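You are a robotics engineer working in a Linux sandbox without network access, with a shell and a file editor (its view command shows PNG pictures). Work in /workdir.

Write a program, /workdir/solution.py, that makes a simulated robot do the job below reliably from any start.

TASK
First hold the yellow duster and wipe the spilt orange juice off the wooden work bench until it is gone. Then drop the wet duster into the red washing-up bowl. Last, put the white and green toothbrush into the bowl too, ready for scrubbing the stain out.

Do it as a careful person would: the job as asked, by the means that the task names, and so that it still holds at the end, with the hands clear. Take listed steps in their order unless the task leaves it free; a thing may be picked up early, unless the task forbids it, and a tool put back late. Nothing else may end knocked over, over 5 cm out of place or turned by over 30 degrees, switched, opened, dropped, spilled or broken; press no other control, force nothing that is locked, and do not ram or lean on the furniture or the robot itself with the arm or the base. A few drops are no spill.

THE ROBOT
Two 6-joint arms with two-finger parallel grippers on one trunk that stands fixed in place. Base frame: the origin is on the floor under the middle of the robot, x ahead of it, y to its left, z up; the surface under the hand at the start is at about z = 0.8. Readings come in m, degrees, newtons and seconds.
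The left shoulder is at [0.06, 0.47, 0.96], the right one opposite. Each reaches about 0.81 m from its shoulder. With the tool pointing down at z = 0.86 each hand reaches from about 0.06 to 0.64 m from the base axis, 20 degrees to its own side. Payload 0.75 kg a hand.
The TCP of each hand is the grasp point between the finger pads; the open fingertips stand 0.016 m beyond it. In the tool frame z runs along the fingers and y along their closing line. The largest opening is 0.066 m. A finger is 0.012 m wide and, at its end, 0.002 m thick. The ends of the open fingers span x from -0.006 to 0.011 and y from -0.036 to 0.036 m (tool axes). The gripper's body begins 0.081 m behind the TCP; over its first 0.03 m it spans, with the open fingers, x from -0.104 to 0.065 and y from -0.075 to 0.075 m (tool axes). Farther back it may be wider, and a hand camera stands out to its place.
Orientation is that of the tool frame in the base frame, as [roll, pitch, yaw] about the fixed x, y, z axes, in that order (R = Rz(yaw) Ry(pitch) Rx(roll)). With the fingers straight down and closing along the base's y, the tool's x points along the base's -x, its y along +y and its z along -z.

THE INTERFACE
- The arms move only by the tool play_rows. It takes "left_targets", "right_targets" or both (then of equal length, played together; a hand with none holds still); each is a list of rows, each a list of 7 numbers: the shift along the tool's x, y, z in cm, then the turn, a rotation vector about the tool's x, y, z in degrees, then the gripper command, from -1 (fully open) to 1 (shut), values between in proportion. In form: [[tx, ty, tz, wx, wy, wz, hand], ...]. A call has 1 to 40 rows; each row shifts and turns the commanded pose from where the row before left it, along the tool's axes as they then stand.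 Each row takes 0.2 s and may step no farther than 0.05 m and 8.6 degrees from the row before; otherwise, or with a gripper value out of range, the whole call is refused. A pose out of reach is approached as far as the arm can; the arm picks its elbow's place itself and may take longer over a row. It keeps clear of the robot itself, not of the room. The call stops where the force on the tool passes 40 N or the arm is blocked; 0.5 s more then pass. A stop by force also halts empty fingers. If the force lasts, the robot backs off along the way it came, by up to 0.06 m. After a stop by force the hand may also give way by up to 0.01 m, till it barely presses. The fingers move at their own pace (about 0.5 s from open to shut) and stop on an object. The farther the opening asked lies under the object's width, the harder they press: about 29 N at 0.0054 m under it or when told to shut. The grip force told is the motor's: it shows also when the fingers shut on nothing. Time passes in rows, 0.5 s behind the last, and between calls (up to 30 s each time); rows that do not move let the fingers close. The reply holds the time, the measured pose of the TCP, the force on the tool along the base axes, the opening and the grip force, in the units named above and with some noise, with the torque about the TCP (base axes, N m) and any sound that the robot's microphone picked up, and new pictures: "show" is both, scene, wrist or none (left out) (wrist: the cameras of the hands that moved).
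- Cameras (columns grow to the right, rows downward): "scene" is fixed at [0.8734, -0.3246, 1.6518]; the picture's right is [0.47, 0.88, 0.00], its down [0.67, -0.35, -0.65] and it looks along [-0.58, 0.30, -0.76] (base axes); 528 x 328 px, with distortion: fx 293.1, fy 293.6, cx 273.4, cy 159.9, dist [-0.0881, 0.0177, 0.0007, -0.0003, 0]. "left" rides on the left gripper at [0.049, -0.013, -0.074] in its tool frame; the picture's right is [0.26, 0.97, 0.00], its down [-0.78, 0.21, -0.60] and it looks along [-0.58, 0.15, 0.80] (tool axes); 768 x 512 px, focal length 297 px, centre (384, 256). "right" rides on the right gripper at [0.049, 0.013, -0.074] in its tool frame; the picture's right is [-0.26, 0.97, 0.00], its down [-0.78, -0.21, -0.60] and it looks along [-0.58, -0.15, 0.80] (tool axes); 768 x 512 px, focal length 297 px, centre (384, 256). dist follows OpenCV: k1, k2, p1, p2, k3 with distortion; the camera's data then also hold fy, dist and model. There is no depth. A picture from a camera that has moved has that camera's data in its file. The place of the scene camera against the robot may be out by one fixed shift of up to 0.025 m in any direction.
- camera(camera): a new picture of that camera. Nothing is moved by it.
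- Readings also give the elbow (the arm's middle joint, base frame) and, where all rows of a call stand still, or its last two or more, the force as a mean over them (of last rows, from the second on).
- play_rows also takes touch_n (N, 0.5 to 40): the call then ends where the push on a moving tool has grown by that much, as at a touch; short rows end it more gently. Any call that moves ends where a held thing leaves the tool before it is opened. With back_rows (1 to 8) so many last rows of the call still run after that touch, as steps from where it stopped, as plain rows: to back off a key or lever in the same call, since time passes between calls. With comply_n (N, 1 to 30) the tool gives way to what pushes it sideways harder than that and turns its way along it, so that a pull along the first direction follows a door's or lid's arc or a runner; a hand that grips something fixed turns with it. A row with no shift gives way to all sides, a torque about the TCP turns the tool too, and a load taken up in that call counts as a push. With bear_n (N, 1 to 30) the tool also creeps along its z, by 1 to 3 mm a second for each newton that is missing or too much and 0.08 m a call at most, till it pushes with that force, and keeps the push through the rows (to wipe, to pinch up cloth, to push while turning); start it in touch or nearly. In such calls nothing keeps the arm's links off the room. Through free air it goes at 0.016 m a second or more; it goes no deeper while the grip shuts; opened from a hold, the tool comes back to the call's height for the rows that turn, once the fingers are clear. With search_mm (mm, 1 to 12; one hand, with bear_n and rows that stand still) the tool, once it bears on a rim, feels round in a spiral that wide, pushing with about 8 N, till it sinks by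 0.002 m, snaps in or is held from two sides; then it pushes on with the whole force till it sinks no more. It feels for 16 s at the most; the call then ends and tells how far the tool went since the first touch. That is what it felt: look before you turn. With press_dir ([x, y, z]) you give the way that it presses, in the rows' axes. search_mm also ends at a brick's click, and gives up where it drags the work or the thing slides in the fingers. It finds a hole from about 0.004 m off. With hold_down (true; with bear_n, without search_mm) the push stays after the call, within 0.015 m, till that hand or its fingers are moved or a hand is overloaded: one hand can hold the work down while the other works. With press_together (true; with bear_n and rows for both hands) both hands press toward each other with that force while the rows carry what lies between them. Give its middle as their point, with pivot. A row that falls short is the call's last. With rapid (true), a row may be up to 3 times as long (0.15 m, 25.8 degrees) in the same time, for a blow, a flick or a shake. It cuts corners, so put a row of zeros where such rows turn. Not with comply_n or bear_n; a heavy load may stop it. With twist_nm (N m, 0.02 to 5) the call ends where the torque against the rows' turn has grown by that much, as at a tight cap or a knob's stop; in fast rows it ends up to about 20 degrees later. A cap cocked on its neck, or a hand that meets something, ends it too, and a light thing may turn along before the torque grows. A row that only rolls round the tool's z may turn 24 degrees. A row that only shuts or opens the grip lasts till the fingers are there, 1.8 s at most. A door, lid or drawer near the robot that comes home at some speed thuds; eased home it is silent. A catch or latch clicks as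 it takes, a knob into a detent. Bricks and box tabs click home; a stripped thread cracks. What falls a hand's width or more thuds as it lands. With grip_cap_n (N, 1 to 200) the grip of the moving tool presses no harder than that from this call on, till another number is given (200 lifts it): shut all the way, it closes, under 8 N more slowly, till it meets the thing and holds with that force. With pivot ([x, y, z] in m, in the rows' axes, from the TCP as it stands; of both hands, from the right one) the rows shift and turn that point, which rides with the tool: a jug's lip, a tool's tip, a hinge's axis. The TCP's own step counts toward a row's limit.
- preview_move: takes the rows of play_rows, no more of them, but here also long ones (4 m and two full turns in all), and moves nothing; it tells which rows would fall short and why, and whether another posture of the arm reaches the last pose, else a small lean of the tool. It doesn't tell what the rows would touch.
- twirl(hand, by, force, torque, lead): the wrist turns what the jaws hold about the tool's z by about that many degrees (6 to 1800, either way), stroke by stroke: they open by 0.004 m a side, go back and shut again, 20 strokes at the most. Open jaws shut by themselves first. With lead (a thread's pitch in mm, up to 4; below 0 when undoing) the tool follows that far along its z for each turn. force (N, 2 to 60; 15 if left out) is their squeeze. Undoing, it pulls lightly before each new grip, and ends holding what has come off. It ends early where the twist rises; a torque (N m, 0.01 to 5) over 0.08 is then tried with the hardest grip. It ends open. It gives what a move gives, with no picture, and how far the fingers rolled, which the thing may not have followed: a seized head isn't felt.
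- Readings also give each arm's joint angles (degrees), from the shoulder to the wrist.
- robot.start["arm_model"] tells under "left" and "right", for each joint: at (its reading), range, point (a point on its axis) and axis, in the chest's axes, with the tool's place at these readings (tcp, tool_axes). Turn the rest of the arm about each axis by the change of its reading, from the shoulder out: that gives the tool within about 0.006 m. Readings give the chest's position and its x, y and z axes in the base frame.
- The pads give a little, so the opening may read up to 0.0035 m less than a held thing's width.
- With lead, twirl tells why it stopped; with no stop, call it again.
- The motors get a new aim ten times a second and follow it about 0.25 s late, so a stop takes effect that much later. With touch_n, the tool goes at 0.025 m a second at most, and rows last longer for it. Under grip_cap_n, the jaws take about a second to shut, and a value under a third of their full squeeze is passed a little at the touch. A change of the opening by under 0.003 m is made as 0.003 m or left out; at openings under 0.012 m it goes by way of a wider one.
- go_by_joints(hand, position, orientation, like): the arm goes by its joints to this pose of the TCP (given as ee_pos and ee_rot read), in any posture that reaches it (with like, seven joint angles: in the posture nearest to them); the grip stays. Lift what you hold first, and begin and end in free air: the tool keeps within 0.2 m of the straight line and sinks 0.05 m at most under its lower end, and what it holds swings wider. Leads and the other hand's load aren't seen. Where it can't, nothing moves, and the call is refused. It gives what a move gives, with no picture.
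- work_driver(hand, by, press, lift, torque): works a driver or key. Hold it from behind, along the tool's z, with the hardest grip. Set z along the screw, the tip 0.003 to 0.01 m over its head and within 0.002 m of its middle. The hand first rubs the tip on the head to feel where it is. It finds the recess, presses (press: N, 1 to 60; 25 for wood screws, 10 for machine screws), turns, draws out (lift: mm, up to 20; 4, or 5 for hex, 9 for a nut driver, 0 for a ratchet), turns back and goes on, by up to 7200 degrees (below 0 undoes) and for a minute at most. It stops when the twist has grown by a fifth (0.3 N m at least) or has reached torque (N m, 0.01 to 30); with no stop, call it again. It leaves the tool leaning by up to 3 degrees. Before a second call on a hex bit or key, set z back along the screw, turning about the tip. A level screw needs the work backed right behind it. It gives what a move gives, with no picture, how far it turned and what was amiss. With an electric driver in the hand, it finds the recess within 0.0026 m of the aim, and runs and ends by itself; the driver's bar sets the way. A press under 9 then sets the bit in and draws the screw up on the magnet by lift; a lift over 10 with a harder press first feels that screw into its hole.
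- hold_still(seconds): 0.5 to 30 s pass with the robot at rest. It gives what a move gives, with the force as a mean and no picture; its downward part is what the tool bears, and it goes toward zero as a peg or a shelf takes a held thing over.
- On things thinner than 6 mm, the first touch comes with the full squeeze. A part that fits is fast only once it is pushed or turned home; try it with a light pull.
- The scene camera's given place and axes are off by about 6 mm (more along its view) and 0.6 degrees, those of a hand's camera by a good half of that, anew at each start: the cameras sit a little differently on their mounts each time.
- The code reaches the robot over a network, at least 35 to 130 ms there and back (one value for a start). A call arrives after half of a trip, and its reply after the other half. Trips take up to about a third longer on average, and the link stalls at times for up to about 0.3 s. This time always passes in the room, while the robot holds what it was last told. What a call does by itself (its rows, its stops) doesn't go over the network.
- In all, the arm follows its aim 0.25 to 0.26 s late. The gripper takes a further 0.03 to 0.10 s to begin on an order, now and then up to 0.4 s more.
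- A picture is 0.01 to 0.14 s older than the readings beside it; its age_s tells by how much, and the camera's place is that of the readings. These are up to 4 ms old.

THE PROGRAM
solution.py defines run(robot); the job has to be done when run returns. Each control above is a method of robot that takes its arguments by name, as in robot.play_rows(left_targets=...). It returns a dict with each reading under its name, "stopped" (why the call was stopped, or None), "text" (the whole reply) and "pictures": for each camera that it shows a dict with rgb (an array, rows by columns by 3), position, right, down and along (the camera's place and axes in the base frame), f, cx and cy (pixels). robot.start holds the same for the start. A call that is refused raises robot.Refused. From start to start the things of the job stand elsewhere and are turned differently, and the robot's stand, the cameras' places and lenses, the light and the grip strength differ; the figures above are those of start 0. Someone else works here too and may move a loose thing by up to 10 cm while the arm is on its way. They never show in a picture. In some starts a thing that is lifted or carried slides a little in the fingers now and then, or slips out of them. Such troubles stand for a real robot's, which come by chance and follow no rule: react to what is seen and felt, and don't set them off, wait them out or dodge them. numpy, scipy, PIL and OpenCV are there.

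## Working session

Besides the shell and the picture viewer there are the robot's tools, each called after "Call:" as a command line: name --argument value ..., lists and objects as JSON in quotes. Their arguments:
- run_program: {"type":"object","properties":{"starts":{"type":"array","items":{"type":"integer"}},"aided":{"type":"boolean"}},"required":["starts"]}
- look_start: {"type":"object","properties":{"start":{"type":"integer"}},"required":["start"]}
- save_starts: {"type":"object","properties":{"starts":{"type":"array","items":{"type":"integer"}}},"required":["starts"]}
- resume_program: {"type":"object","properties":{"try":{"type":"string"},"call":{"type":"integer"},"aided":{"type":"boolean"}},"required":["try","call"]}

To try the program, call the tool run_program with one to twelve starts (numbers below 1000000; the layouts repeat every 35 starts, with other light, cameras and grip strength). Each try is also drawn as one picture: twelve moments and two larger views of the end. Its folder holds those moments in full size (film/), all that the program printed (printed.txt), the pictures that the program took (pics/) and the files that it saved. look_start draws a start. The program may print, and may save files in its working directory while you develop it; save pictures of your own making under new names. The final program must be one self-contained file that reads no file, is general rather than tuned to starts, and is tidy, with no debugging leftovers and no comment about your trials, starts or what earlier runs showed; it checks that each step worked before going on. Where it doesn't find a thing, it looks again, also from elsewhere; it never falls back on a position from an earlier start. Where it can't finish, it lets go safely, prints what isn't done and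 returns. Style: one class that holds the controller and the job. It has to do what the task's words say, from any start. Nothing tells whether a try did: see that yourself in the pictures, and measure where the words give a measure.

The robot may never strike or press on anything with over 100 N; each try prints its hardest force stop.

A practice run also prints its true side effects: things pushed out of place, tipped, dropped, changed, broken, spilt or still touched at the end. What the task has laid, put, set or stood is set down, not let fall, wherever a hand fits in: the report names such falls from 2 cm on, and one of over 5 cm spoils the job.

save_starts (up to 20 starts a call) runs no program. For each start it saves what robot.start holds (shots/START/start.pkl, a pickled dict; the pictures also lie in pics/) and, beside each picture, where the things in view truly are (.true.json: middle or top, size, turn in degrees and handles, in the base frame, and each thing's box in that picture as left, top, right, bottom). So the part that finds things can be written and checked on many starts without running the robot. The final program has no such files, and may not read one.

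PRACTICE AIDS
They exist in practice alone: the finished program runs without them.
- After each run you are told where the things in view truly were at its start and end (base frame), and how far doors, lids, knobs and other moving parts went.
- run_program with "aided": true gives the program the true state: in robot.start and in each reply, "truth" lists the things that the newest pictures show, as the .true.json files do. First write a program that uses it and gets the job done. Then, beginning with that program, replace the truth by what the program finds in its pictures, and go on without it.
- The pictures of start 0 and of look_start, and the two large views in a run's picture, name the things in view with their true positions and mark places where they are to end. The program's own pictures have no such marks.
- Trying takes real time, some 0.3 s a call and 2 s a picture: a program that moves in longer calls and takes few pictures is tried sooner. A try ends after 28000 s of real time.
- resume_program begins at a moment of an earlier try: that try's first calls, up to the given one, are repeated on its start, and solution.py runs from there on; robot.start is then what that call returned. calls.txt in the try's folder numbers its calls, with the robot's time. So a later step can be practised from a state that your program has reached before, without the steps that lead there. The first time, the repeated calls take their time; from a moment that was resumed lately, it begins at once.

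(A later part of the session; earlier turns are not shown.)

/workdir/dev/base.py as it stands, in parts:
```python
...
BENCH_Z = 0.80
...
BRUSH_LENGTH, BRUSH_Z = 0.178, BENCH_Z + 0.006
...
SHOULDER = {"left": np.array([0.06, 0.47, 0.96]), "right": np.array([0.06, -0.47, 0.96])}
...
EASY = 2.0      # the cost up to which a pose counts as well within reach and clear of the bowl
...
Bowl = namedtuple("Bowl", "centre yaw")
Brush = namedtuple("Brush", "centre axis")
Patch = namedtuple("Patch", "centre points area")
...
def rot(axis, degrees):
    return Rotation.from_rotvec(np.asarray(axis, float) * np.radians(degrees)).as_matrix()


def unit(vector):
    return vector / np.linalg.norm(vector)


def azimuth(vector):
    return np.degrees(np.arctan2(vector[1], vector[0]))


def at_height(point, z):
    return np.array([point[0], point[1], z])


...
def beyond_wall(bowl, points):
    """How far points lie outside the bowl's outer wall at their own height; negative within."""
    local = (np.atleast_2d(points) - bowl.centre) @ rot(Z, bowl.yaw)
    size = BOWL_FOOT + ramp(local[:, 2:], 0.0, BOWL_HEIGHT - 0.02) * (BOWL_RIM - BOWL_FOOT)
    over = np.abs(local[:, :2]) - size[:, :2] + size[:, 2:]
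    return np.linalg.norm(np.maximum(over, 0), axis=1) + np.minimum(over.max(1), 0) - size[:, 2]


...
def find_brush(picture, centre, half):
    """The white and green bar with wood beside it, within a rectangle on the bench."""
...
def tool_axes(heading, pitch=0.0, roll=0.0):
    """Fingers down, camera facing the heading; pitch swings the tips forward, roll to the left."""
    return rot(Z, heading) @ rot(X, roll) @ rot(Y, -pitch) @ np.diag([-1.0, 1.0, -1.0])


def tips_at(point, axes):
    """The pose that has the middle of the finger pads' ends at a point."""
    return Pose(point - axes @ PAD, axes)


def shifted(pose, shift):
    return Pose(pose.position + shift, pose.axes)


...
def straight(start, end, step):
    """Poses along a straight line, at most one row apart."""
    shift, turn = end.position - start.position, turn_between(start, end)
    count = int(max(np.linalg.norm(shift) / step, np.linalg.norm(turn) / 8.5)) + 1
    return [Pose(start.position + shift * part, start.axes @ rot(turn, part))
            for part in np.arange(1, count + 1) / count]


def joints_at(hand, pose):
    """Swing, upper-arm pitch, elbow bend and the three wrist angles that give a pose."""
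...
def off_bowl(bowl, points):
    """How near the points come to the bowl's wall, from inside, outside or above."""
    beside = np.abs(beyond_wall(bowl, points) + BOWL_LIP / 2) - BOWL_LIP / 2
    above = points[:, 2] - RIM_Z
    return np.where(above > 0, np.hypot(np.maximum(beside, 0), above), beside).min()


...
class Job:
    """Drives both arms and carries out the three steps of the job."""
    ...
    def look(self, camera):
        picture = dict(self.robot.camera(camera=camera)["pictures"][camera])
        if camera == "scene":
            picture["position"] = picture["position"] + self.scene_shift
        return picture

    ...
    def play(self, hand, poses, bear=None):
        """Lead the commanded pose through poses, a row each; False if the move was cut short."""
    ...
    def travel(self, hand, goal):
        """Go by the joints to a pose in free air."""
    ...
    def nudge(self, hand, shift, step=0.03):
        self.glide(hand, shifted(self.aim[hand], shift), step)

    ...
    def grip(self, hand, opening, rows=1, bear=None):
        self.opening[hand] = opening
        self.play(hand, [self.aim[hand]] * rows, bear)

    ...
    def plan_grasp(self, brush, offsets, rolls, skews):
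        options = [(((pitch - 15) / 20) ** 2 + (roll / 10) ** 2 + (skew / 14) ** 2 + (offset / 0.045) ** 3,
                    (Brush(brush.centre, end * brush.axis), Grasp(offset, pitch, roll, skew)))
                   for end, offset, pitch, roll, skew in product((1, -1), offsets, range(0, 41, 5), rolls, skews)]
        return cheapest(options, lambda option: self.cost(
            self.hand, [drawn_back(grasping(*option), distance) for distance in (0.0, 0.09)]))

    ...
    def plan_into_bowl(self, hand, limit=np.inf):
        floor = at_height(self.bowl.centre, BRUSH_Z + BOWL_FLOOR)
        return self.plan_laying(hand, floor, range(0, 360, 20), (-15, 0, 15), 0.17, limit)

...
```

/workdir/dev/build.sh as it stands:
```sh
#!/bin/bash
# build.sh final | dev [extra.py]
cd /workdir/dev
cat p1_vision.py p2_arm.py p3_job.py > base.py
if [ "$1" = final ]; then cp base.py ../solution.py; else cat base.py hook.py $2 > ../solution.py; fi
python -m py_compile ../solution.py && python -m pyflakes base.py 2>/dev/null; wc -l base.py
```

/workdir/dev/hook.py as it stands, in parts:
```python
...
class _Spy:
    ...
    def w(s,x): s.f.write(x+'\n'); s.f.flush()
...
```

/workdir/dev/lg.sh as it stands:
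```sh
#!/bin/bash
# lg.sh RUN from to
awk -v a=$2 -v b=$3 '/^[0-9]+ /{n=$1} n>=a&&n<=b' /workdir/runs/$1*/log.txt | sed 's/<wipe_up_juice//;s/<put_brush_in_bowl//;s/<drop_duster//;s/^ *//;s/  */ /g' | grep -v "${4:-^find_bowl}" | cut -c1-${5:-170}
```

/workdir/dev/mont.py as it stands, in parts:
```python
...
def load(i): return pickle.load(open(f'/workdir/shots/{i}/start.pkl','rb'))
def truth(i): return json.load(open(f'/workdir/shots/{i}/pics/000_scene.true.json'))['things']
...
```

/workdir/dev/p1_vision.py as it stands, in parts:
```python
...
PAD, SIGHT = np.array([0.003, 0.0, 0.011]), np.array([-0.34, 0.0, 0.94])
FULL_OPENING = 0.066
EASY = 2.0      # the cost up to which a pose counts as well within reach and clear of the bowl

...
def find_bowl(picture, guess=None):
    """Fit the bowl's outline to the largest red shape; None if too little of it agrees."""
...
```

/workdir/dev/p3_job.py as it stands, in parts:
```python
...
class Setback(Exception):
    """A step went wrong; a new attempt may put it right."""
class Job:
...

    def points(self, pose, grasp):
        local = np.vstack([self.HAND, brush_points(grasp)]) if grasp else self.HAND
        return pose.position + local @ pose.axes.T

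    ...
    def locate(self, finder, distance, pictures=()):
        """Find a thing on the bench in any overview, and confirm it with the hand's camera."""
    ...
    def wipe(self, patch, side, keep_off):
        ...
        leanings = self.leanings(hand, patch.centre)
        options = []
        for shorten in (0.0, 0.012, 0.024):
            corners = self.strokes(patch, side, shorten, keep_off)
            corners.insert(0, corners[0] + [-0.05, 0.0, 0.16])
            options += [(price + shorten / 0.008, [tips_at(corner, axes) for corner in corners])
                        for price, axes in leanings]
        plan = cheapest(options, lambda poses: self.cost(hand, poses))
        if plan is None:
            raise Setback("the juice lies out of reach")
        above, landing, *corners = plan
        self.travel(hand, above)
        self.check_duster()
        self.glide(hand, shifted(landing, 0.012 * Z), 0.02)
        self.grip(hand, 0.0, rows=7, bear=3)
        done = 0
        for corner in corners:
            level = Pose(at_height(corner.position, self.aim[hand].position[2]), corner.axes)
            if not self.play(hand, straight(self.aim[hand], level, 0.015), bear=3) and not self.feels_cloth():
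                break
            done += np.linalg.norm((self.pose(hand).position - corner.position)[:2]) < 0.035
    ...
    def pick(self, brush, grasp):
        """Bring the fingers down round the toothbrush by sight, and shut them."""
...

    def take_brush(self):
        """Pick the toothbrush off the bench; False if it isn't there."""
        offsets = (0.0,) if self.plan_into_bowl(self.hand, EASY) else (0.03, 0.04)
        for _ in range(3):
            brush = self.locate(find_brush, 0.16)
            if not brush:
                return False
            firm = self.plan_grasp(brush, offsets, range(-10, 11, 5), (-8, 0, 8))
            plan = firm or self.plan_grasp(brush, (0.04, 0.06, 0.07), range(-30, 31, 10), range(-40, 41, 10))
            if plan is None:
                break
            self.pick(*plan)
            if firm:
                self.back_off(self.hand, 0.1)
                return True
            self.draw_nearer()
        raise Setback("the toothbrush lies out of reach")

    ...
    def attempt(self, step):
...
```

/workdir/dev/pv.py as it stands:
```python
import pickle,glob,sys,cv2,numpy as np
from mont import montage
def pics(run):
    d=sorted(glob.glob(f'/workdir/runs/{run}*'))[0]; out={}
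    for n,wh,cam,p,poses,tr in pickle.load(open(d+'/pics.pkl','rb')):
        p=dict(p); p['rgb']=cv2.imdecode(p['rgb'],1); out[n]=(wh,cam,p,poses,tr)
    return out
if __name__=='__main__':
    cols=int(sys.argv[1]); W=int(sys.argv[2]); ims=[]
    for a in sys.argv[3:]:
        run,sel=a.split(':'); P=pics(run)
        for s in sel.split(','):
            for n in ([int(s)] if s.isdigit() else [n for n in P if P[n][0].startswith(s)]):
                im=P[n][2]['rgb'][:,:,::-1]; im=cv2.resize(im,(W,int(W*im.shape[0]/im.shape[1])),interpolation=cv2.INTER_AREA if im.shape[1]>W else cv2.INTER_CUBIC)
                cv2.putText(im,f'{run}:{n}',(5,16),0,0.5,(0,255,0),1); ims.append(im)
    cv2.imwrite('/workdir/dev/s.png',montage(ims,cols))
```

View /workdir/dev/s.png

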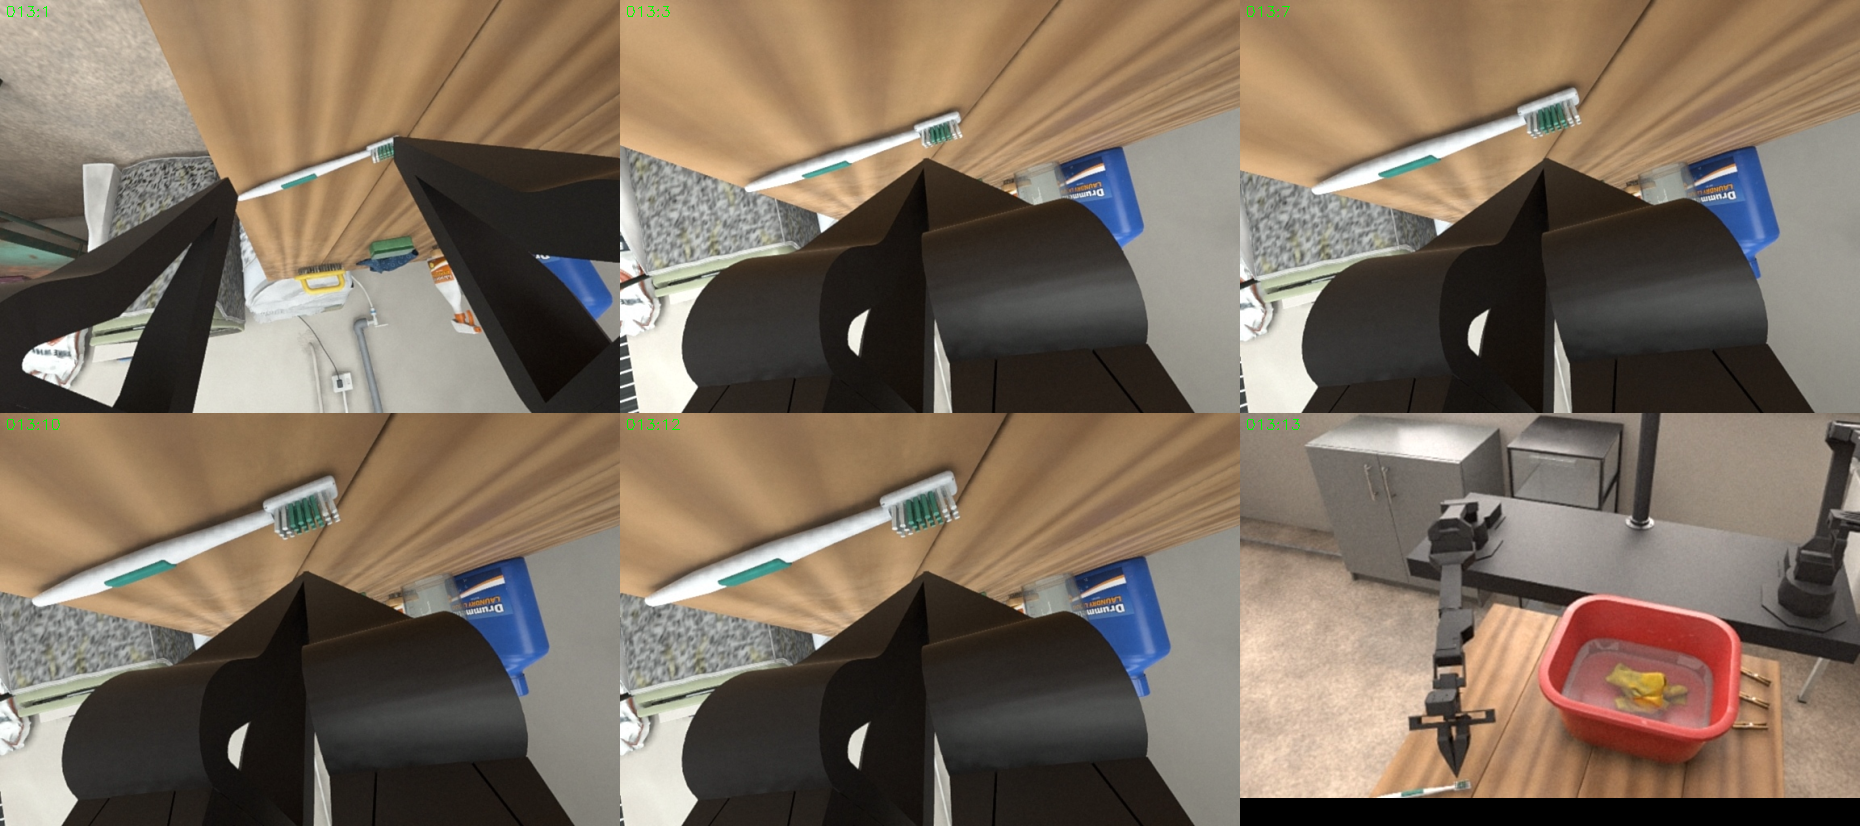

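```bash
cd /workdir/dev; grep -h "toothbrush=" ../runs/008_start40/log.txt ../runs/008_start52/log.txt ../runs/011_start77/log.txt | sed 's/.*toothbrush=/tb=/' | cut -c1-50 | head -30; sed -n 1,60p mock.py
```

```text
tb=[0.725,-0.259,0.808],-2.0
tb=[0.745,-0.26,0.808],-2.0
tb=[0.747,-0.264,0.809],-3.0
tb=[0.359,-0.163,1.002],24.0
tb=[0.357,-0.16,1.0],28.0
tb=[0.533,0.133,0.973],-180.0
tb=[0.578,0.109,0.851],178.0
tb=[0.638,-0.265,0.808],-29.0
tb=[0.685,-0.234,0.808],-27.0
tb=[0.704,-0.223,0.808],-26.0
tb=[0.705,-0.219,0.809],-16.0
tb=[0.367,-0.152,1.014],34.0
tb=[0.368,-0.154,1.017],31.0
tb=[0.43,0.144,0.987],119.0
tb=[0.447,0.108,0.851],111.0
tb=[0.522,-0.186,0.808],15.0
tb=[0.483,-0.221,0.806],16.0
tb=[0.424,0.208,0.983],124.0
tb=[0.451,0.17,0.851],127.0
import sys,time,base
from base import *
from mont import truth,load
VERB=len(sys.argv)>1
class Mock:
    class Refused(Exception): pass
    def __init__(s,i):
        s.start=dict(load(i)); s.T={t['name']:t for t in truth(i)}; s.t=0; s.calls=0; s.pics=0
        s.cmd={h:Pose(np.array(s.start[h+'_ee_pos']),Rotation.from_euler('xyz',s.start[h+'_ee_rot'],degrees=True).as_matrix()) for h in SHOULDER}
        s.w={h:0.066 for h in SHOULDER}; s.D=at_height(s.T['yellow duster']['centre'],DUSTER_Z)
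        b=s.T['washing up bowl']; s.B=Bowl(at_height(b['centre'],0.8),b['yaw']); t=s.T['old toothbrush']; s.br=Brush(at_height(t['centre'],BRUSH_Z),rot(Z,t['yaw'])@X)
        s.dropped=False; s.wiped=False; s.minroom=(9,''); s.minb=(999,''); s.minw=(999,''); s.hh=9; s.notes=[]; s.top={}; s.cl=9
    def camera(s,camera): s.pics+=1; return {'pictures':{camera:{'position':np.zeros(3)}}}
    def play_rows(s,**k):
        h='left' if 'left_targets' in k else 'right'; rows=k[h+'_targets']; assert 1<=len(rows)<=40
        f=sys._getframe(1); n=[]
        while f: n.append(f.f_code.co_name); f=f.f_back
        wh=[x for x in n if x not in('play','glide','travel','<genexpr>','nudge','grip','settle','back_off','touch_down')][0]
        for r in rows:
            assert np.linalg.norm(r[:3])<=5 and np.linalg.norm(r[3:6])<=8.6 and abs(r[6])<=1
            p=s.cmd[h]; p=s.cmd[h]=Pose(p.position+p.axes@r[:3]/100,p.axes@rot(r[3:6],1)); s.t+=0.2
            pts=p.position+Job.HAND@p.axes.T; s.minroom=min(s.minroom,(round(off_bowl(s.B,pts),3),wh)); q=joints_at(h,p)
            
            s.top[wh]=max(s.top.get(wh,0),p.position[2])
            if wh=='release_over_bowl': s.cl=min(s.cl,off_bowl(s.B,grid(p.position-DUSTER_HANG*Z,(0.04,0.04),0.02).reshape(-1,3)))
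            if 0 and q[2]<32: print(wh,n[:5],p.position.round(3),q.round(),j.aim[h].position.round(3))
            s.minb=min(s.minb,(round(q[2]),wh)); s.minw=min(s.minw,(round(q[4]),wh))
            o=s.cmd[OTHER[h]]
            if np.linalg.norm(o.position-p.position)<0.3:
                from scipy.spatial import cKDTree
                s.hh=min(s.hh,cKDTree(pts).query(o.position+Job.HAND@o.axes.T)[0].min())
        if 'bear_n' in k: s.cmd[h]=Pose(at_height(p.position,s.floor(p)-0.008),p.axes)
        g=rows[-1][6]; w=0.033*(1-g); s.w[h]=max(w,0.011); s.t+=0.5; s.calls+=1
        if wh=='wipe': s.wiped=True
        if wh=='release_over_bowl' and g<0: s.notes.append(f'drop{np.linalg.norm((p.position+p.axes@PAD-s.B.centre)[:2]):.3f}@{p.position[2]:.2f}')
        if wh=='lay' and g<0 and 'draw_nearer' in n: s.br=Brush(at_height(p.position+p.axes@brush_points(s.g).mean(0),BRUSH_Z),rot(Z,azimuth(p.axes[:,1])-90)@X); s.notes.append('DRAG')
        if wh=='pick' and g==1: s.g=sys._getframe(3).f_locals.get('grasp'); s.notes.append(str(tuple(s.g)))
        if wh=='hand_over' and g==1 and len(rows)==2 and h=='left': s.notes.append(f'H{(p.position-s.D).round(2)}')
        o={'stopped':None,'text':''}
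        for h in SHOULDER:
            p=s.cmd[h]; o[h+'_ee_pos']=at_height(p.position,max(p.position[2],s.floor(p))); o[h+'_ee_rot']=Rotation.from_matrix(p.axes).as_euler('xyz',degrees=True); o[h+'_width']=s.w[h]
        return o
    def floor(s,p): return 0.8+(0.007 if beyond_wall(s.B,p.position)[0]<0 else 0)-0.016*p.axes[2,2]+0.011*abs(p.axes[2,0])
def patch(c,r):
    P=grid(c,(r,r),0.003).reshape(-1,3); P=P[np.linalg.norm(P-c,axis=1)<r]; return Patch(c,P,3.14*r*r)
for i in (map(int,sys.argv[1:]) if sys.argv[1:] else range(35)):
    m=Mock(i)
    base.find_bowl=lambda p,g=None:m.B
    base.find_duster=lambda *a:patch(m.D,0.08)
    base.find_spill=lambda *a:None if m.wiped else patch(at_height(m.D+[0.238,-0.012,0],0.8),0.04)
    base.free_end=lambda *a:None
    base.find_brush=lambda *a:m.br
    base.trace_brush=lambda p,g,l:(g,0.178)
    base.share=lambda p,pts,t:0.0 if pts.shape[0]==1 else 1.0
    base.duster_in_bowl=lambda *a:(True,[]); base.brush_in_bowl=lambda *a:True
    out=[]; base.print=out.append
    t0=time.time(); j=Job(m); j.run()
    print(i,f't{m.t:.0f} cpu{time.time()-t0:.0f}',f'{m.minroom[0]}{m.minroom[1][:5]} b{m.minb[0]} w{m.minw[0]} hh{m.hh:.3f} cl{m.cl:.3f}',*[f'{m.top.get(k,0):.2f}' for k in ('release_over_bowl','hand_over','put_brush_in_bowl')],[o for o in out if not o.startswith('Done')][:2])
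```

```bash
cd /workdir/dev; cat > t9.py <<'E'
import sys,base
from base import *
from mont import truth,load
from multiprocessing import Pool
class R: pass
def one(i):
    r=R(); r.start=load(i); j=Job(r); T={t['name']:t for t in truth(i)}
    b=T['washing up bowl']; j.bowl=Bowl(at_height(b['centre'],0.8),b['yaw']); D=np.array(T['yellow duster']['centre'])
    j.hand=min(SHOULDER,key=lambda h:np.linalg.norm(D-SHOULDER[h])); t=T['old toothbrush']; rng=np.random.default_rng(i); out=[]
    offsets=(0.0,) if j.plan_into_bowl(j.hand,EASY) else (0.03,0.04)
    for k in range(16):
        sh=rng.uniform(0.04,0.1)*rot(Z,rng.uniform(0,360))@X
        br=Brush(at_height(t['centre'],BRUSH_Z)+sh,rot(Z,t['yaw']+rng.uniform(-8,8))@X)
        pts=br.centre+np.linspace(-0.08,0.08,17)[:,None]*br.axis
        if beyond_wall(j.bowl,pts).min()<0.01 or br.centre[1]<D[1]-0.14: continue
        rr=np.linalg.norm((pts-SHOULDER[j.hand])[:,:2],axis=1).min()
        f=j.plan_grasp(br,offsets,range(-10,11,5),(-8,0,8))
        p=f or j.plan_grasp(br,(0.04,0.06,0.07),range(-30,31,10),range(-40,41,10))
        out.append((i,'firm' if f else 'awk' if p else 'none',round(rr,3),round(beyond_wall(j.bowl,pts).min(),3),round(float((azimuth(br.axis)-azimuth(br.centre-SHOULDER[j.hand]))%180))))
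    return out
if __name__=='__main__':
    o=sum(Pool(4).map(one,range(35)),[])
    for k in('firm','awk','none'): print(k,sum(x[1]==k for x in o))
    print(sorted([(float(x[2]),float(x[3]),x[4],x[0]) for x in o if x[1]=='none']))
    print(np.percentile([x[2] for x in o if x[1]=='awk'],[0,10,50,90,100]))
E
nproc; time python t9.py
```

```text
2
firm 373
awk 56
none 5
[(0.731, 0.14, 63, 15), (0.734, 0.215, 81, 28), (0.746, 0.163, 67, 6), (0.748, 0.214, 67, 6), (0.755, 0.211, 67, 6)]
[0.631  0.664  0.691  0.7135 0.727 ]
real	0m26.586s
user	0m49.929s
sys	0m0.266s
```

```bash
cd /workdir; cat > dev/dev4.py <<'E'

def rake(self, brush):
    hand = self.hand
    along = np.clip((SHOULDER[hand] - brush.centre) @ brush.axis, -0.07, 0.07)
    way = at_height(brush.centre + along * brush.axis - SHOULDER[hand], 0.0)
    outward, radius = unit(way), min(np.linalg.norm(way) + 0.02, 0.762)
    axes = tool_axes(azimuth(outward), 53)
    far = tips_at(at_height(SHOULDER[hand] + radius * outward, BENCH_Z + 0.015), axes)
    near = shifted(far, -0.07 * outward)
    self.robot.w(f'far {far.position.round(3)} {joints_at(hand,far).round()} {joints_at(hand,near).round()}')
    self.opening[hand] = 0.0
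    self.travel(hand, shifted(near, 0.035 * Z))
    self.look(hand)
    self.play(hand, straight(self.aim[hand], shifted(far, 0.025 * Z), 0.015))
    self.look(hand)
    self.play(hand, straight(self.aim[hand], far, 0.01))
    self.look(hand)
    self.grip(hand, 0.0, rows=6, bear=3)
    self.look(hand)
    self.play(hand, straight(self.aim[hand], shifted(self.aim[hand], -0.09 * outward), 0.008), bear=3)
    self.look(hand)
    self.nudge(hand, 0.06 * Z)
    self.look(hand)
def _dev(job,spy):
    job.hand='right'; job.bowl=Bowl(np.array([0.47,0.12,0.8]),90.0)
    job.spill=Patch(np.array([0.55,-0.17,0.8]),None,0.003); job.duster=Patch(np.array([0.34,-0.14,0.82]),None,0.01)
    hand='right'
    brush=find_brush(job.look(hand),np.array([0.78,-0.21,0.8]),(0.19,0.17))
    rake(job,brush)
E
dev/build.sh dev dev4.py
```

```text
1138 base.py
```

Call:
resume_program --try "012_start81" --call 78 --aided true

```text
start 81: the program ran to its end; ended at 142 s after 13 calls; force stops 0; side effects: none; picture: runs/014_start81/film.png
truly, at the start (base frame, m): yellow duster middle [0.341, -0.143, 0.814], its own corners [[0.444, -0.111, 0.802], [0.418, -0.18, 0.81], [0.226, -0.209, 0.788], [0.326, -0.047, 0.801]], 32% lying open; washing up bowl middle [0.47, 0.12, 0.875], turned -90.0 degrees; old toothbrush middle [0.696, -0.232, 0.808], turned 124.0 degrees; clothes peg middle [0.32, 0.36, 0.805], turned -111.0 degrees; clothes peg middle [0.39, 0.356, 0.805], turned -103.0 degrees; clothes peg middle [0.46, 0.352, 0.805], turned -75.0 degrees
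truly, at the end (base frame, m): yellow duster middle [0.463, 0.137, 0.831], its own corners [[0.492, 0.073, 0.825], [0.444, 0.171, 0.807], [0.397, 0.056, 0.808], [0.459, 0.223, 0.806]], 22% lying open; washing up bowl middle [0.47, 0.12, 0.875], turned -90.0 degrees; old toothbrush middle [0.787, -0.208, 0.808], turned 119.0 degrees; clothes peg middle [0.32, 0.36, 0.805], turned -111.0 degrees; clothes peg middle [0.39, 0.356, 0.805], turned -103.0 degrees; clothes peg middle [0.46, 0.352, 0.805], turned -75.0 degrees
```

```bash
cd /workdir/dev; cat ../runs/014_start81/log.txt | cut -c1-260; python pv.py 3 620 014:rake
```

```text
1 _dev right
      find_brush -> Brush([ 0.782 -0.211  0.806],122)
far [ 0.745 -0.152  0.824] [25. 81. 21.  0. 25. -0.] [25. 62. 60.  0.  5. -0.]
2 travel<rake<_dev R7 t132.1 [688,-183,864] F[5,1,5] w0.0 q[25,48,69,0,10,0]
3 rake<_dev right
4 rake<_dev R5 t133.9 [748,-155,849] F[-30,-14,3] w0.0 q[25,68,31,0,28,0]
5 rake<_dev right
6 rake<_dev R3 t135.3 [748,-153,830] F[-26,-13,7] w0.0 q[25,70,30,0,26,0]
7 rake<_dev right toothbrush=[0.785,-0.209,0.812],119.0
8 grip<rake<_dev R6b t137.4 [750,-152,830] F[22,10,5] w0.0 q[25,70,31,0,24,0] STOP=None ['right hand out of reach, approached as far as the arm can: row 6 (row 6: joint 2 at its end (1 is at the shoulder); short by 0.0 m and 0.0 degrees)']
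9 rake<_dev right
10 rake<_dev R12b t140.6 [674,-186,815] F[23,11,4] w0.0 q[25,50,76,0,-3,0]
11 rake<_dev right toothbrush=[0.787,-0.208,0.808],119.0
12 glide<nudge<rake R3 t142.0 [663,-191,835] F[16,7,-9] w0.0 q[25,46,78,1,4,-1]
13 rake<_dev right
```

View /workdir/dev/s.png

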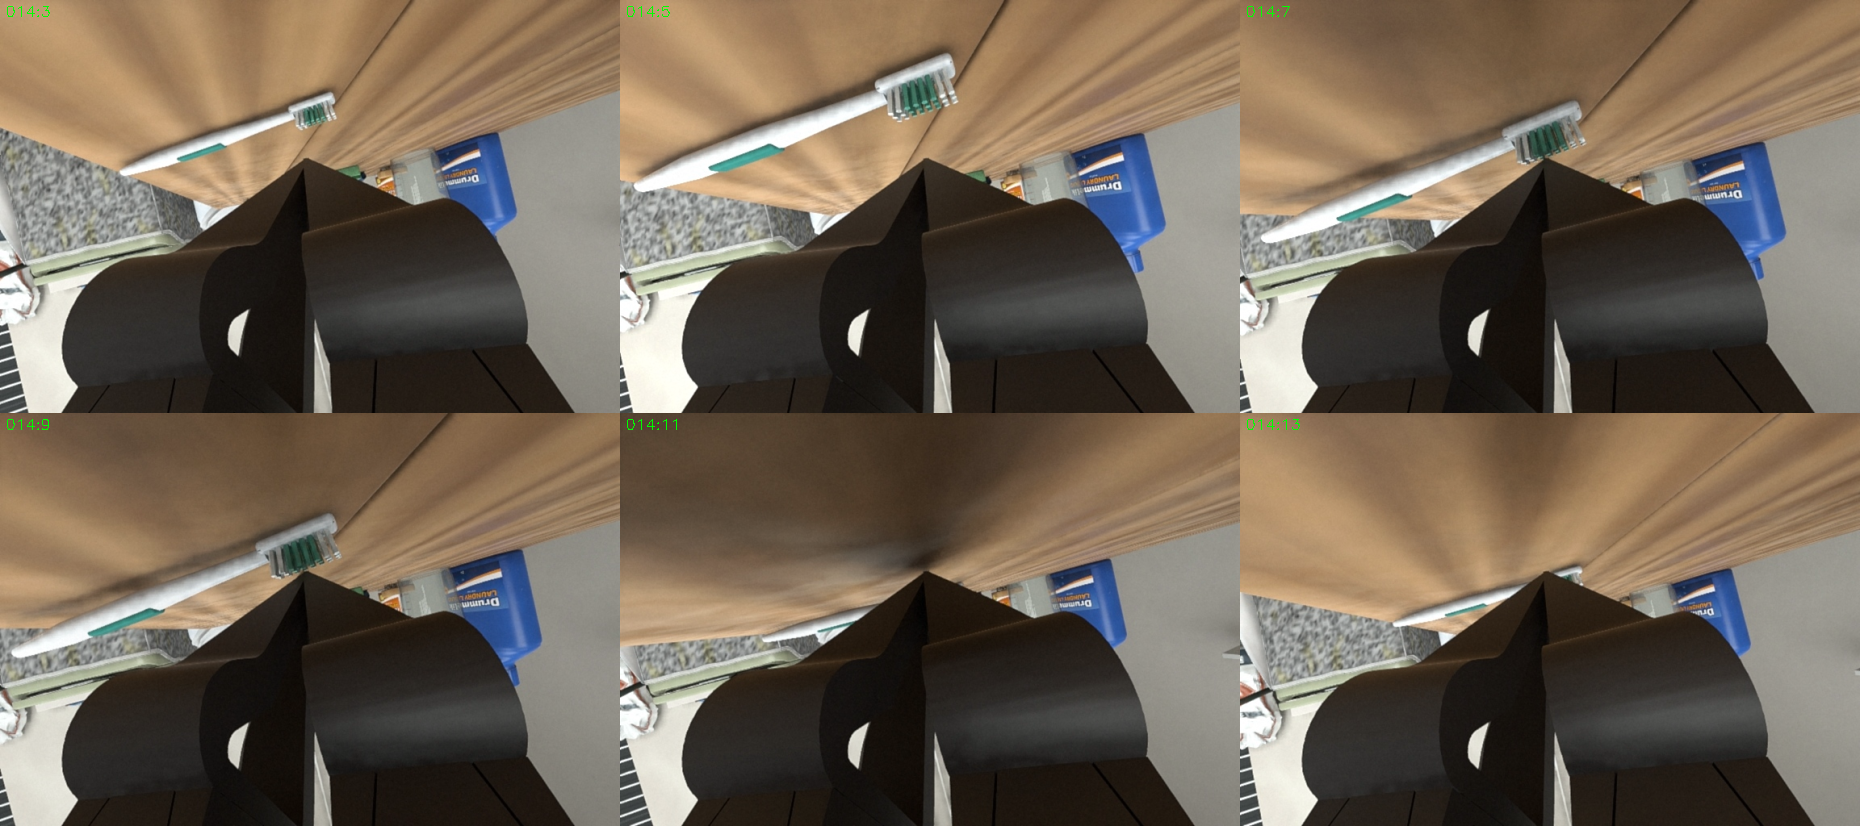

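```bash
cd /workdir; python - <<'E'
s=open('dev/dev4.py').read()
a=s.index("    outward, radius"); b=s.index("def _dev")
s=s[:a]+'''    outward, radius = unit(way), min(np.linalg.norm(way) + 0.02, 0.764)
    def P(back,height,pitch): return tips_at(at_height(SHOULDER[hand] + (radius-back) * outward, BENCH_Z + height), tool_axes(azimuth(outward), pitch))
    self.opening[hand] = 0.0
    self.travel(hand, P(0.07,0.05,45))
    for back,height,pitch in ((0,0.04,54),(0,0.012,54),(0.008,0.002,52),(0.02,-0.002,48),(0.04,-0.002,44),(0.1,-0.002,34),(0.1,0.07,34)):
        pose=P(back,height,pitch)
        self.robot.w(f'goal {pose.position.round(3)} {joints_at(hand,pose).round()}')
        self.play(hand, straight(self.aim[hand], pose, 0.008))
        self.look(hand)
'''+s[b:]
open('dev/dev4.py','w').write(s)
E
dev/build.sh dev dev4.py
```

```text
1138 base.py
```

Call:
resume_program --try "012_start81" --call 78 --aided true

```text
start 81: the program ran to its end; ended at 145 s after 16 calls; force stops 0; side effects: none; picture: runs/015_start81/film.png
truly, at the start (base frame, m): yellow duster middle [0.341, -0.143, 0.814], its own corners [[0.444, -0.111, 0.802], [0.418, -0.18, 0.81], [0.226, -0.209, 0.788], [0.326, -0.047, 0.801]], 32% lying open; washing up bowl middle [0.47, 0.12, 0.875], turned -90.0 degrees; old toothbrush middle [0.696, -0.232, 0.808], turned 124.0 degrees; clothes peg middle [0.32, 0.36, 0.805], turned -111.0 degrees; clothes peg middle [0.39, 0.356, 0.805], turned -103.0 degrees; clothes peg middle [0.46, 0.352, 0.805], turned -75.0 degrees
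truly, at the end (base frame, m): yellow duster middle [0.463, 0.137, 0.831], its own corners [[0.492, 0.073, 0.825], [0.444, 0.171, 0.807], [0.397, 0.056, 0.808], [0.459, 0.223, 0.806]], 22% lying open; washing up bowl middle [0.47, 0.12, 0.875], turned -90.0 degrees; old toothbrush middle [0.786, -0.209, 0.808], turned 119.0 degrees; clothes peg middle [0.32, 0.36, 0.805], turned -111.0 degrees; clothes peg middle [0.39, 0.356, 0.805], turned -103.0 degrees; clothes peg middle [0.46, 0.352, 0.805], turned -75.0 degrees
```

```bash
cd /workdir/dev; cat ../runs/015_start81/log.txt | cut -c1-260; python pv.py 4 460 015:rake
```

```text
1 _dev right
      find_brush -> Brush([ 0.782 -0.211  0.806],122)
2 travel<rake<_dev R5 t131.7 [690,-183,866] F[5,2,5] w0.0 q[24,50,60,0,24,0]
goal [ 0.746 -0.151  0.849] [25. 79. 21.  0. 26. -0.]
3 rake<_dev R9 t134.1 [749,-153,850] F[-28,-12,4] w0.0 q[25,69,30,1,27,-1]
4 rake<_dev right
goal [ 0.746 -0.151  0.821] [25. 82. 21.  0. 23.  0.]
5 rake<_dev R4 t135.7 [750,-152,830] F[8,4,6] w0.0 q[25,70,32,1,23,-1]
6 rake<_dev right toothbrush=[0.785,-0.209,0.812],119.0
goal [ 0.739 -0.154  0.811] [25. 81. 24.  0. 23.  0.]
7 rake<_dev R2 t136.9 [749,-151,829] F[24,10,5] w0.0 q[25,70,32,1,23,-1]
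8 rake<_dev right
goal [ 0.729 -0.159  0.808] [25. 79. 27. -0. 27.  0.]
9 rake<_dev R2 t138.1 [739,-156,825] F[20,10,7] w0.0 q[25,68,35,0,26,0]
10 rake<_dev right toothbrush=[0.785,-0.208,0.812],119.0
goal [ 0.712 -0.167  0.808] [25. 74. 34. -0. 28.  0.]
11 rake<_dev R3 t139.5 [721,-164,816] F[29,13,3] w0.0 q[25,64,42,0,28,0]
12 rake<_dev right toothbrush=[0.786,-0.209,0.808],119.0
goal [ 0.659 -0.192  0.809] [25. 64. 50. -0. 32.  0.]
13 rake<_dev R8 t141.8 [670,-188,817] F[24,12,2] w0.0 q[25,53,59,0,31,-1]
14 rake<_dev right
goal [ 0.659 -0.192  0.881] [25. 58. 47. -0. 41.  0.]
15 rake<_dev R10 t144.6 [658,-195,853] F[0,-1,-9] w0.0 q[25,49,58,0,41,0]
16 rake<_dev right
```

View /workdir/dev/s.png

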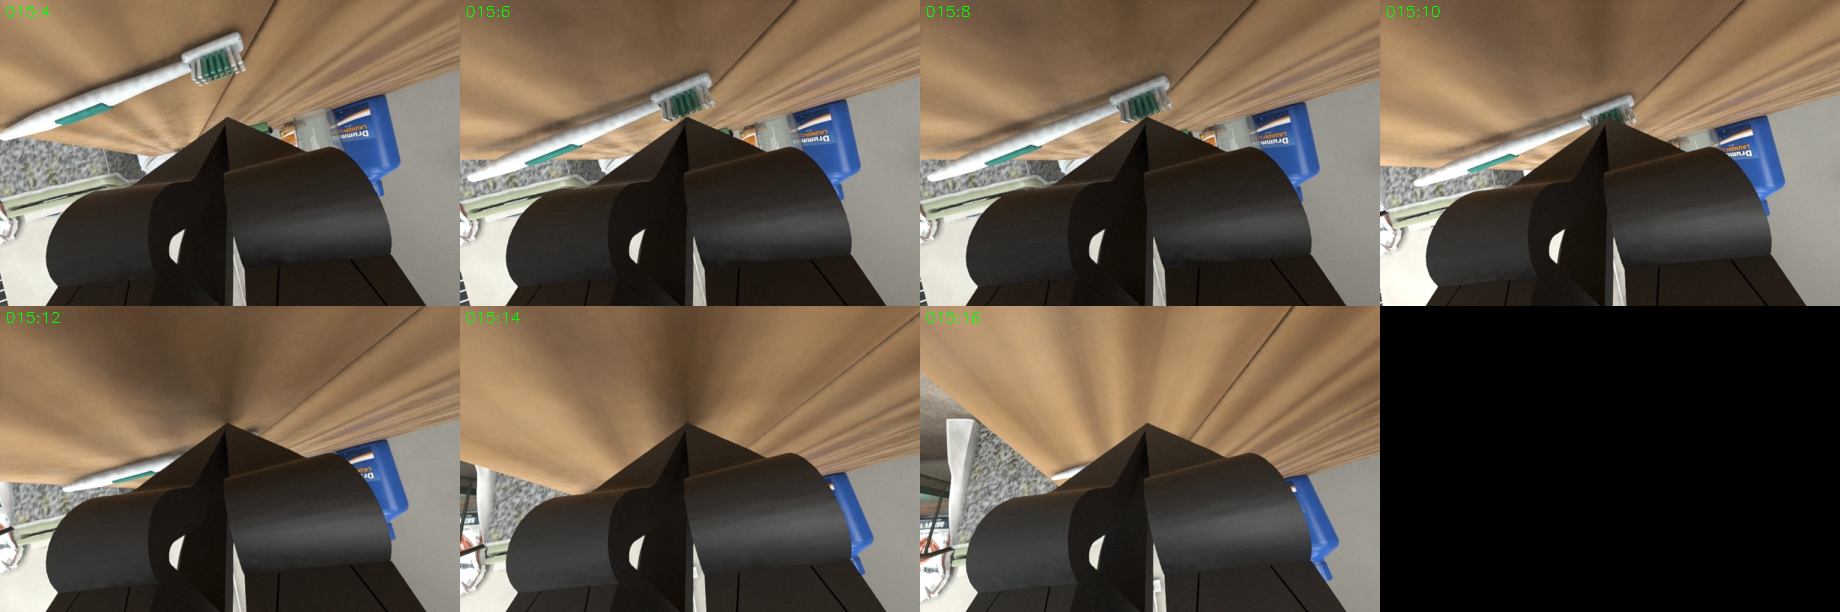

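```bash
cd /workdir/dev; python - <<'E'
from mont import truth
for i in (5,17,7,11):
    print(i,[(t['centre'],t.get('yaw')) for t in truth(i) if 'tooth' in t['name']])
E
grep -n "toothbrush=\|####" ../runs/011_start77/log.txt | sed 's/<[a-z_<]*//' | cut -c1-140; grep -l "no longer\|moved" ../runs/*/printed.txt
```

```text
5 [([0.665, -0.256, 0.808], -2.0)]
17 [([0.637, -0.265, 0.808], -29.0)]
7 [([0.485, -0.226, 0.808], 15.0)]
11 [([0.696, -0.232, 0.808], 124.0)]
80:#### Done: wipe up the juice
88:#### Setback: the duster is not in the fingers
107:#### Setback: the duster has missed the bowl
123:#### Done: drop the duster into the bowl
135:83 retrace right toothbrush=[0.522,-0.186,0.808],15.0
139:#### Setback: the toothbrush is no longer where it was seen
181:#### Setback: the toothbrush has slipped out
186:114 refit_bowl scene toothbrush=[0.483,-0.221,0.806],16.0
229:139 refit_bowl scene toothbrush=[0.424,0.208,0.983],124.0
242:151 brush_is_in_bowl left duster=[0.413,0.184,0.826],None toothbrush=[0.451,0.17,0.851],127.0
245:#### Done: put the toothbrush into the bowl
../runs/007_start26/printed.txt
../runs/008_start40/printed.txt
../runs/008_start52/printed.txt
../runs/011_start77/printed.txt
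../runs/012_start81/printed.txt
```

```bash
cd /workdir/dev; sed -i 's/sh=rng.uniform(0.04,0.1)\*rot(Z,rng.uniform(0,360))@X/sh=rng.uniform(0.06,0.1)*rot(Z,rng.uniform(-30,60))@X/' t9.py; python t9.py; cat ../runs/007_start26/printed.txt
```

```text
firm 308
awk 195
none 24
[(0.729, 0.253, 82, 28), (0.732, 0.265, 72, 6), (0.733, 0.204, 103, 11), (0.737, 0.164, 71, 15), (0.739, 0.125, 65, 15), (0.741, 0.228, 71, 6), (0.742, 0.238, 99, 11), (0.743, 0.231, 72, 6), (0.743, 0.231, 82, 28), (0.743, 0.231, 106, 11), (0.743, 0.255, 75, 6), (0.745, 0.204, 99, 11), (0.745, 0.22, 79, 6), (0.746, 0.214, 111, 11), (0.747, 0.243, 101, 11), (0.749, 0.216, 65, 6), (0.753, 0.229, 76, 6), (0.755, 0.24, 98, 11), (0.756, 0.2, 103, 11), (0.76, 0.175, 94, 11), (0.762, 0.223, 73, 6), (0.762, 0.223, 75, 6), (0.764, 0.235, 99, 11), (0.766, 0.241, 81, 6)]
[0.634 0.671 0.694 0.716 0.73 ]
[51 t67.2] Done: wipe up the juice
[61 t82.9] Done: drop the duster into the bowl
[69 t89.3] Setback: the toothbrush is no longer where it was seen
[120 t155.6] Done: put the toothbrush into the bowl
```

```bash
cd /workdir; python - <<'E'
p='dev/p3_job.py'; s=open(p).read()
s=s.replace('''    def take_brush(self):
''','''    def rake_nearer(self, brush):
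        """Reach over a toothbrush that is too far off to grasp, and pull it in with shut fingers."""
        hand = self.hand
        along = np.clip((SHOULDER[hand] - brush.centre) @ brush.axis, -0.05, 0.05)
        way = at_height(brush.centre + along * brush.axis - SHOULDER[hand], 0.0)
        behind = SHOULDER[hand] + min(np.linalg.norm(way) + 0.03, FULL_REACH) * unit(way)
        inward = unit(at_height(self.spill.centre - behind, 0.0))
        above, *sweep = (tips_at(at_height(behind + back * inward, BENCH_Z + height), tool_axes(azimuth(way), pitch))
                         for back, height, pitch in ((0.07, 0.05, 45), (0.0, 0.04, 54), (0.0, 0.012, 54),
                                                     (0.02, 0.0, 48), (0.12, 0.0, 32), (0.12, 0.09, 32)))
        if np.linalg.norm(way) > FULL_REACH or min(off_bowl(self.bowl, self.points(pose)) for pose in sweep) < 0.015:
            raise Setback("the toothbrush lies out of reach")
        self.opening[hand] = 0.0
        self.travel(hand, above)
        for pose in sweep:
            self.play(hand, straight(self.aim[hand], pose, 0.008))
        self.grip(hand, FULL_OPENING)

    def take_brush(self):
''')
s=s.replace('''            if plan is None:
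                break
            self.pick(*plan)
''','''            if plan is None:
                self.rake_nearer(brush)
                continue
            self.pick(*plan)
''')
s=s.replace("def points(self, pose, grasp):","def points(self, pose, grasp=None):")
open(p,'w').write(s)
p='dev/p1_vision.py'; s=open(p).read()
s=s.replace("FULL_OPENING = 0.066\n","FULL_OPENING, FULL_REACH = 0.066, 0.765\n")
open(p,'w').write(s)
E
cat > dev/dev5.py <<'E'

def _dev(job,spy):
    job.hand=hand='right'; job.bowl=find_bowl(job.look('scene'))
    job.spill=Patch(np.array([*SPILL,0.8]),None,0.003); job.duster=Patch(np.array([SPILL[0]-0.238,SPILL[1]+0.012,0.82]),None,0.01)
    brush=job.locate(find_brush,0.16)
    way=at_height(brush.centre-SHOULDER[hand],0); out=rot(Z,TURN)@unit(way); n=np.linalg.norm(way)
    def P(d,h,p): return tips_at(at_height(brush.centre+d*out,BENCH_Z+h),tool_axes(azimuth(out),p))
    job.travel(hand,P(-0.04,0.06,30))
    for a in((-0.04,0.0,30),(TO-n-0.012,0.0,46),(TO-n-0.04,0.02,42),(TO-n-0.06,0.1,35)): job.play(hand,straight(job.aim[hand],P(*a),0.01))
    job.look(hand)
    play0=Job.play; pg=Job.plan_grasp; raked=[]
    def play(self,h,poses,bear=None):
        r=play0(self,h,poses,bear)
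        if _sys._getframe(1).f_code.co_name=='rake_nearer': raked.append(1); self.look(h)
        return r
    def plan_grasp(self,*a): return pg(self,*a) if raked else None
    Job.play=play; Job.plan_grasp=plan_grasp
    print(job.attempt(job.put_brush_in_bowl))
SPILL=(0.529,-0.105); TO=0.745; TURN=-8
E
dev/build.sh dev dev5.py; sed -n 60,66p runs/012_start98/calls.txt
```

```text
1157 base.py
60 97.6 s play_rows
61 97.6 s camera
62 100.3 s play_rows
63 100.3 s camera
64 100.4 s camera
65 100.9 s camera
66 103.3 s play_rows
```

Call:
resume_program --try "012_start98" --call 62 --aided true

```text
start 98: the program ran to its end; ended at 245 s after 112 calls; force stops 0; side effects: none; picture: runs/016_start98/film.png
truly, at the start (base frame, m): yellow duster middle [0.291, -0.093, 0.814], its own corners [[0.394, -0.061, 0.802], [0.368, -0.13, 0.81], [0.176, -0.159, 0.788], [0.276, 0.003, 0.801]], 32% lying open; washing up bowl middle [0.426, 0.182, 0.875], turned -1.0 degrees; old toothbrush middle [0.646, -0.181, 0.808], turned -80.0 degrees; clothes peg middle [0.27, 0.41, 0.805], turned -111.0 degrees
truly, at the end (base frame, m): yellow duster middle [0.414, 0.198, 0.825], its own corners [[0.465, 0.157, 0.811], [0.436, 0.174, 0.819], [0.35, 0.191, 0.805], [0.378, 0.29, 0.813]], 24% lying open; washing up bowl middle [0.426, 0.182, 0.875], turned -1.0 degrees; old toothbrush middle [0.417, 0.15, 0.851], turned -39.0 degrees; clothes peg middle [0.27, 0.41, 0.805], turned -111.0 degrees; left bench drawer middle [0.465, -0.051, 0.677], slid to 0.0 (shut 0.0, open 0.32)
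truly, parts that move: left bench drawer slides from 0 (shut) to 320 (open) mm: 0 at the start, 0 to 0 on the way, 0 at the end; middle bench drawer slides from 0 (shut) to 320 (open) mm: 0 at the start, 0 to 0 on the way, 0 at the end
[70 t185.5] Setback: the toothbrush is no longer where it was seen
[112 t244.7] True
```

```bash
cd /workdir/dev; ./lg.sh 016 1 40 "^find_bowl\|^share\|^cheapest -> Pose"; python pv.py 3 460 016:_dev 016:rake
```

```text
1 _dev scene
2 overviews<locate<_dev scene
find_brush -> Brush([ 0.622 -0.198 0.806],100)
3 travel<view<sightings R3 t102.5 [547,-234,924] F[22,11,2] w66.1 q[26,32,69,0,68,0]
4 view<sightings<confirm right
find_brush -> Brush([ 0.641 -0.195 0.806],104)
5 travel<_dev R6 t104.7 [604,-209,877] F[5,3,6] w66.1 q[27,37,76,-8,37,15]
6 _dev R7 t106.6 [605,-209,817] F[5,3,6] w66.1 q[27,42,78,-10,30,17]
7 _dev R13 t109.8 [723,-167,815] F[-29,-15,6] w66.1 q[26,65,41,-13,29,18]
8 _dev R4 t111.1 [698,-178,816] F[26,14,-5] w65.8 q[26,59,51,-12,30,16]
9 _dev R9 t113.5 [676,-185,879] F[-4,-2,-8] w66.1 q[26,53,45,-6,50,12]
10 _dev right toothbrush=[0.737,-0.152,0.808],-73.0
11 refit_bowl<_dev scene
cheapest -> None
12 overviews<locate<take_brush scene
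find_brush -> None
13 travel<overviews<locate R16 t118.7 [382,-191,1112] F[14,11,8] w66.1 q[41,4,76,0,85,0]
14 overviews<locate<take_brush right
find_brush -> Brush([ 0.719 -0.119 0.806],113)
15 travel<view<sightings R14 t123.1 [610,-177,908] F[-21,-9,0] w66.1 q[28,39,66,0,46,0]
16 view<sightings<confirm right
find_brush -> Brush([ 0.73 -0.155 0.806],114)
17 travel<rake_nearer<take_brush R4 t124.8 [685,-148,858] F[-23,-14,2] w0.0 q[28,54,53,-5,29,8]
18 rake_nearer<take_brush R9 t127.2 [752,-159,846] F[-35,-15,3] w0.0 q[24,69,29,0,28,0]
19 rake_nearer<take_brush right
20 rake_nearer<take_brush R4 t128.6 [753,-159,832] F[9,5,4] w0.0 q[24,70,30,0,25,0] STOP=None ['right hand out of reach, approached as far as the arm can: row 4 (row 4: j
21 rake_nearer<take_brush right
22 rake_nearer<take_brush R4 t130.2 [742,-163,818] F[29,10,4] w0.0 q[24,69,33,-2,28,2]
23 rake_nearer<take_brush right toothbrush=[0.73,-0.151,0.808],-74.0
24 rake_nearer<take_brush R13 t133.4 [650,-139,819] F[24,10,7] w0.0 q[30,55,53,-6,37,11]
25 rake_nearer<take_brush right toothbrush=[0.635,-0.126,0.808],-75.0
26 rake_nearer<take_brush R12 t136.5 [636,-139,867] F[-4,-3,-8] w0.0 q[31,52,49,-5,50,10]
27 rake_nearer<take_brush right toothbrush=[0.62,-0.127,0.808],-76.0
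28 grip<rake_nearer<take_brush R1 t137.7 [636,-138,870] F[-6,-4,-8] w65.8 q[31,52,49,-5,51,10]
29 overviews<locate<take_brush scene
find_brush -> None
30 travel<overviews<locate R8 t141.2 [379,-192,1108] F[13,10,8] w65.8 q[41,3,78,0,84,0]
31 overviews<locate<take_brush right
find_brush -> Brush([ 0.617 -0.137 0.806],110)
32 travel<view<sightings R10 t145.0 [527,-190,928] F[-17,-10,-2] w65.8 q[31,28,76,0,58,0]
33 view<sightings<confirm right
find_brush -> Brush([ 0.618 -0.146 0.806],110)
cheapest -> None
cheapest -> (Brush([ 0.618 -0.146 0.806],110),(0.04, 30, -10, -20))
34 travel<pick<take_brush R14 t149.1 [613,-233,889] F[-25,-5,-1] w65.8 q[15,44,61,30,61,-89]
35 retrace<pick<take_brush right
trace_brush -> (Brush([ 0.611 -0.138 0.806],109),0.166)
36 glide<pick<take_brush R2 t150.2 [611,-198,847] F[-23,-9,2] w43.7 q[18,48,60,30,56,-87]
37 retrace<pick<take_brush right
trace_brush -> (Brush([ 0.612 -0.137 0.806],109),0.162)
38 glide<settle<pick R1 t151.0 [616,-187,846] F[-26,-9,1] w43.7 q[19,50,57,30,56,-86]
39 glide<nudge<pick R2 t152.0 [621,-169,832] F[-26,-11,2] w43.7 q[21,54,52,30,56,-84]
40 touch_down<pick<take_brush R5b t153.6 [622,-169,819] F[-14,-7,3] w43.7 q[21,56,52,30,55,-84]
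```

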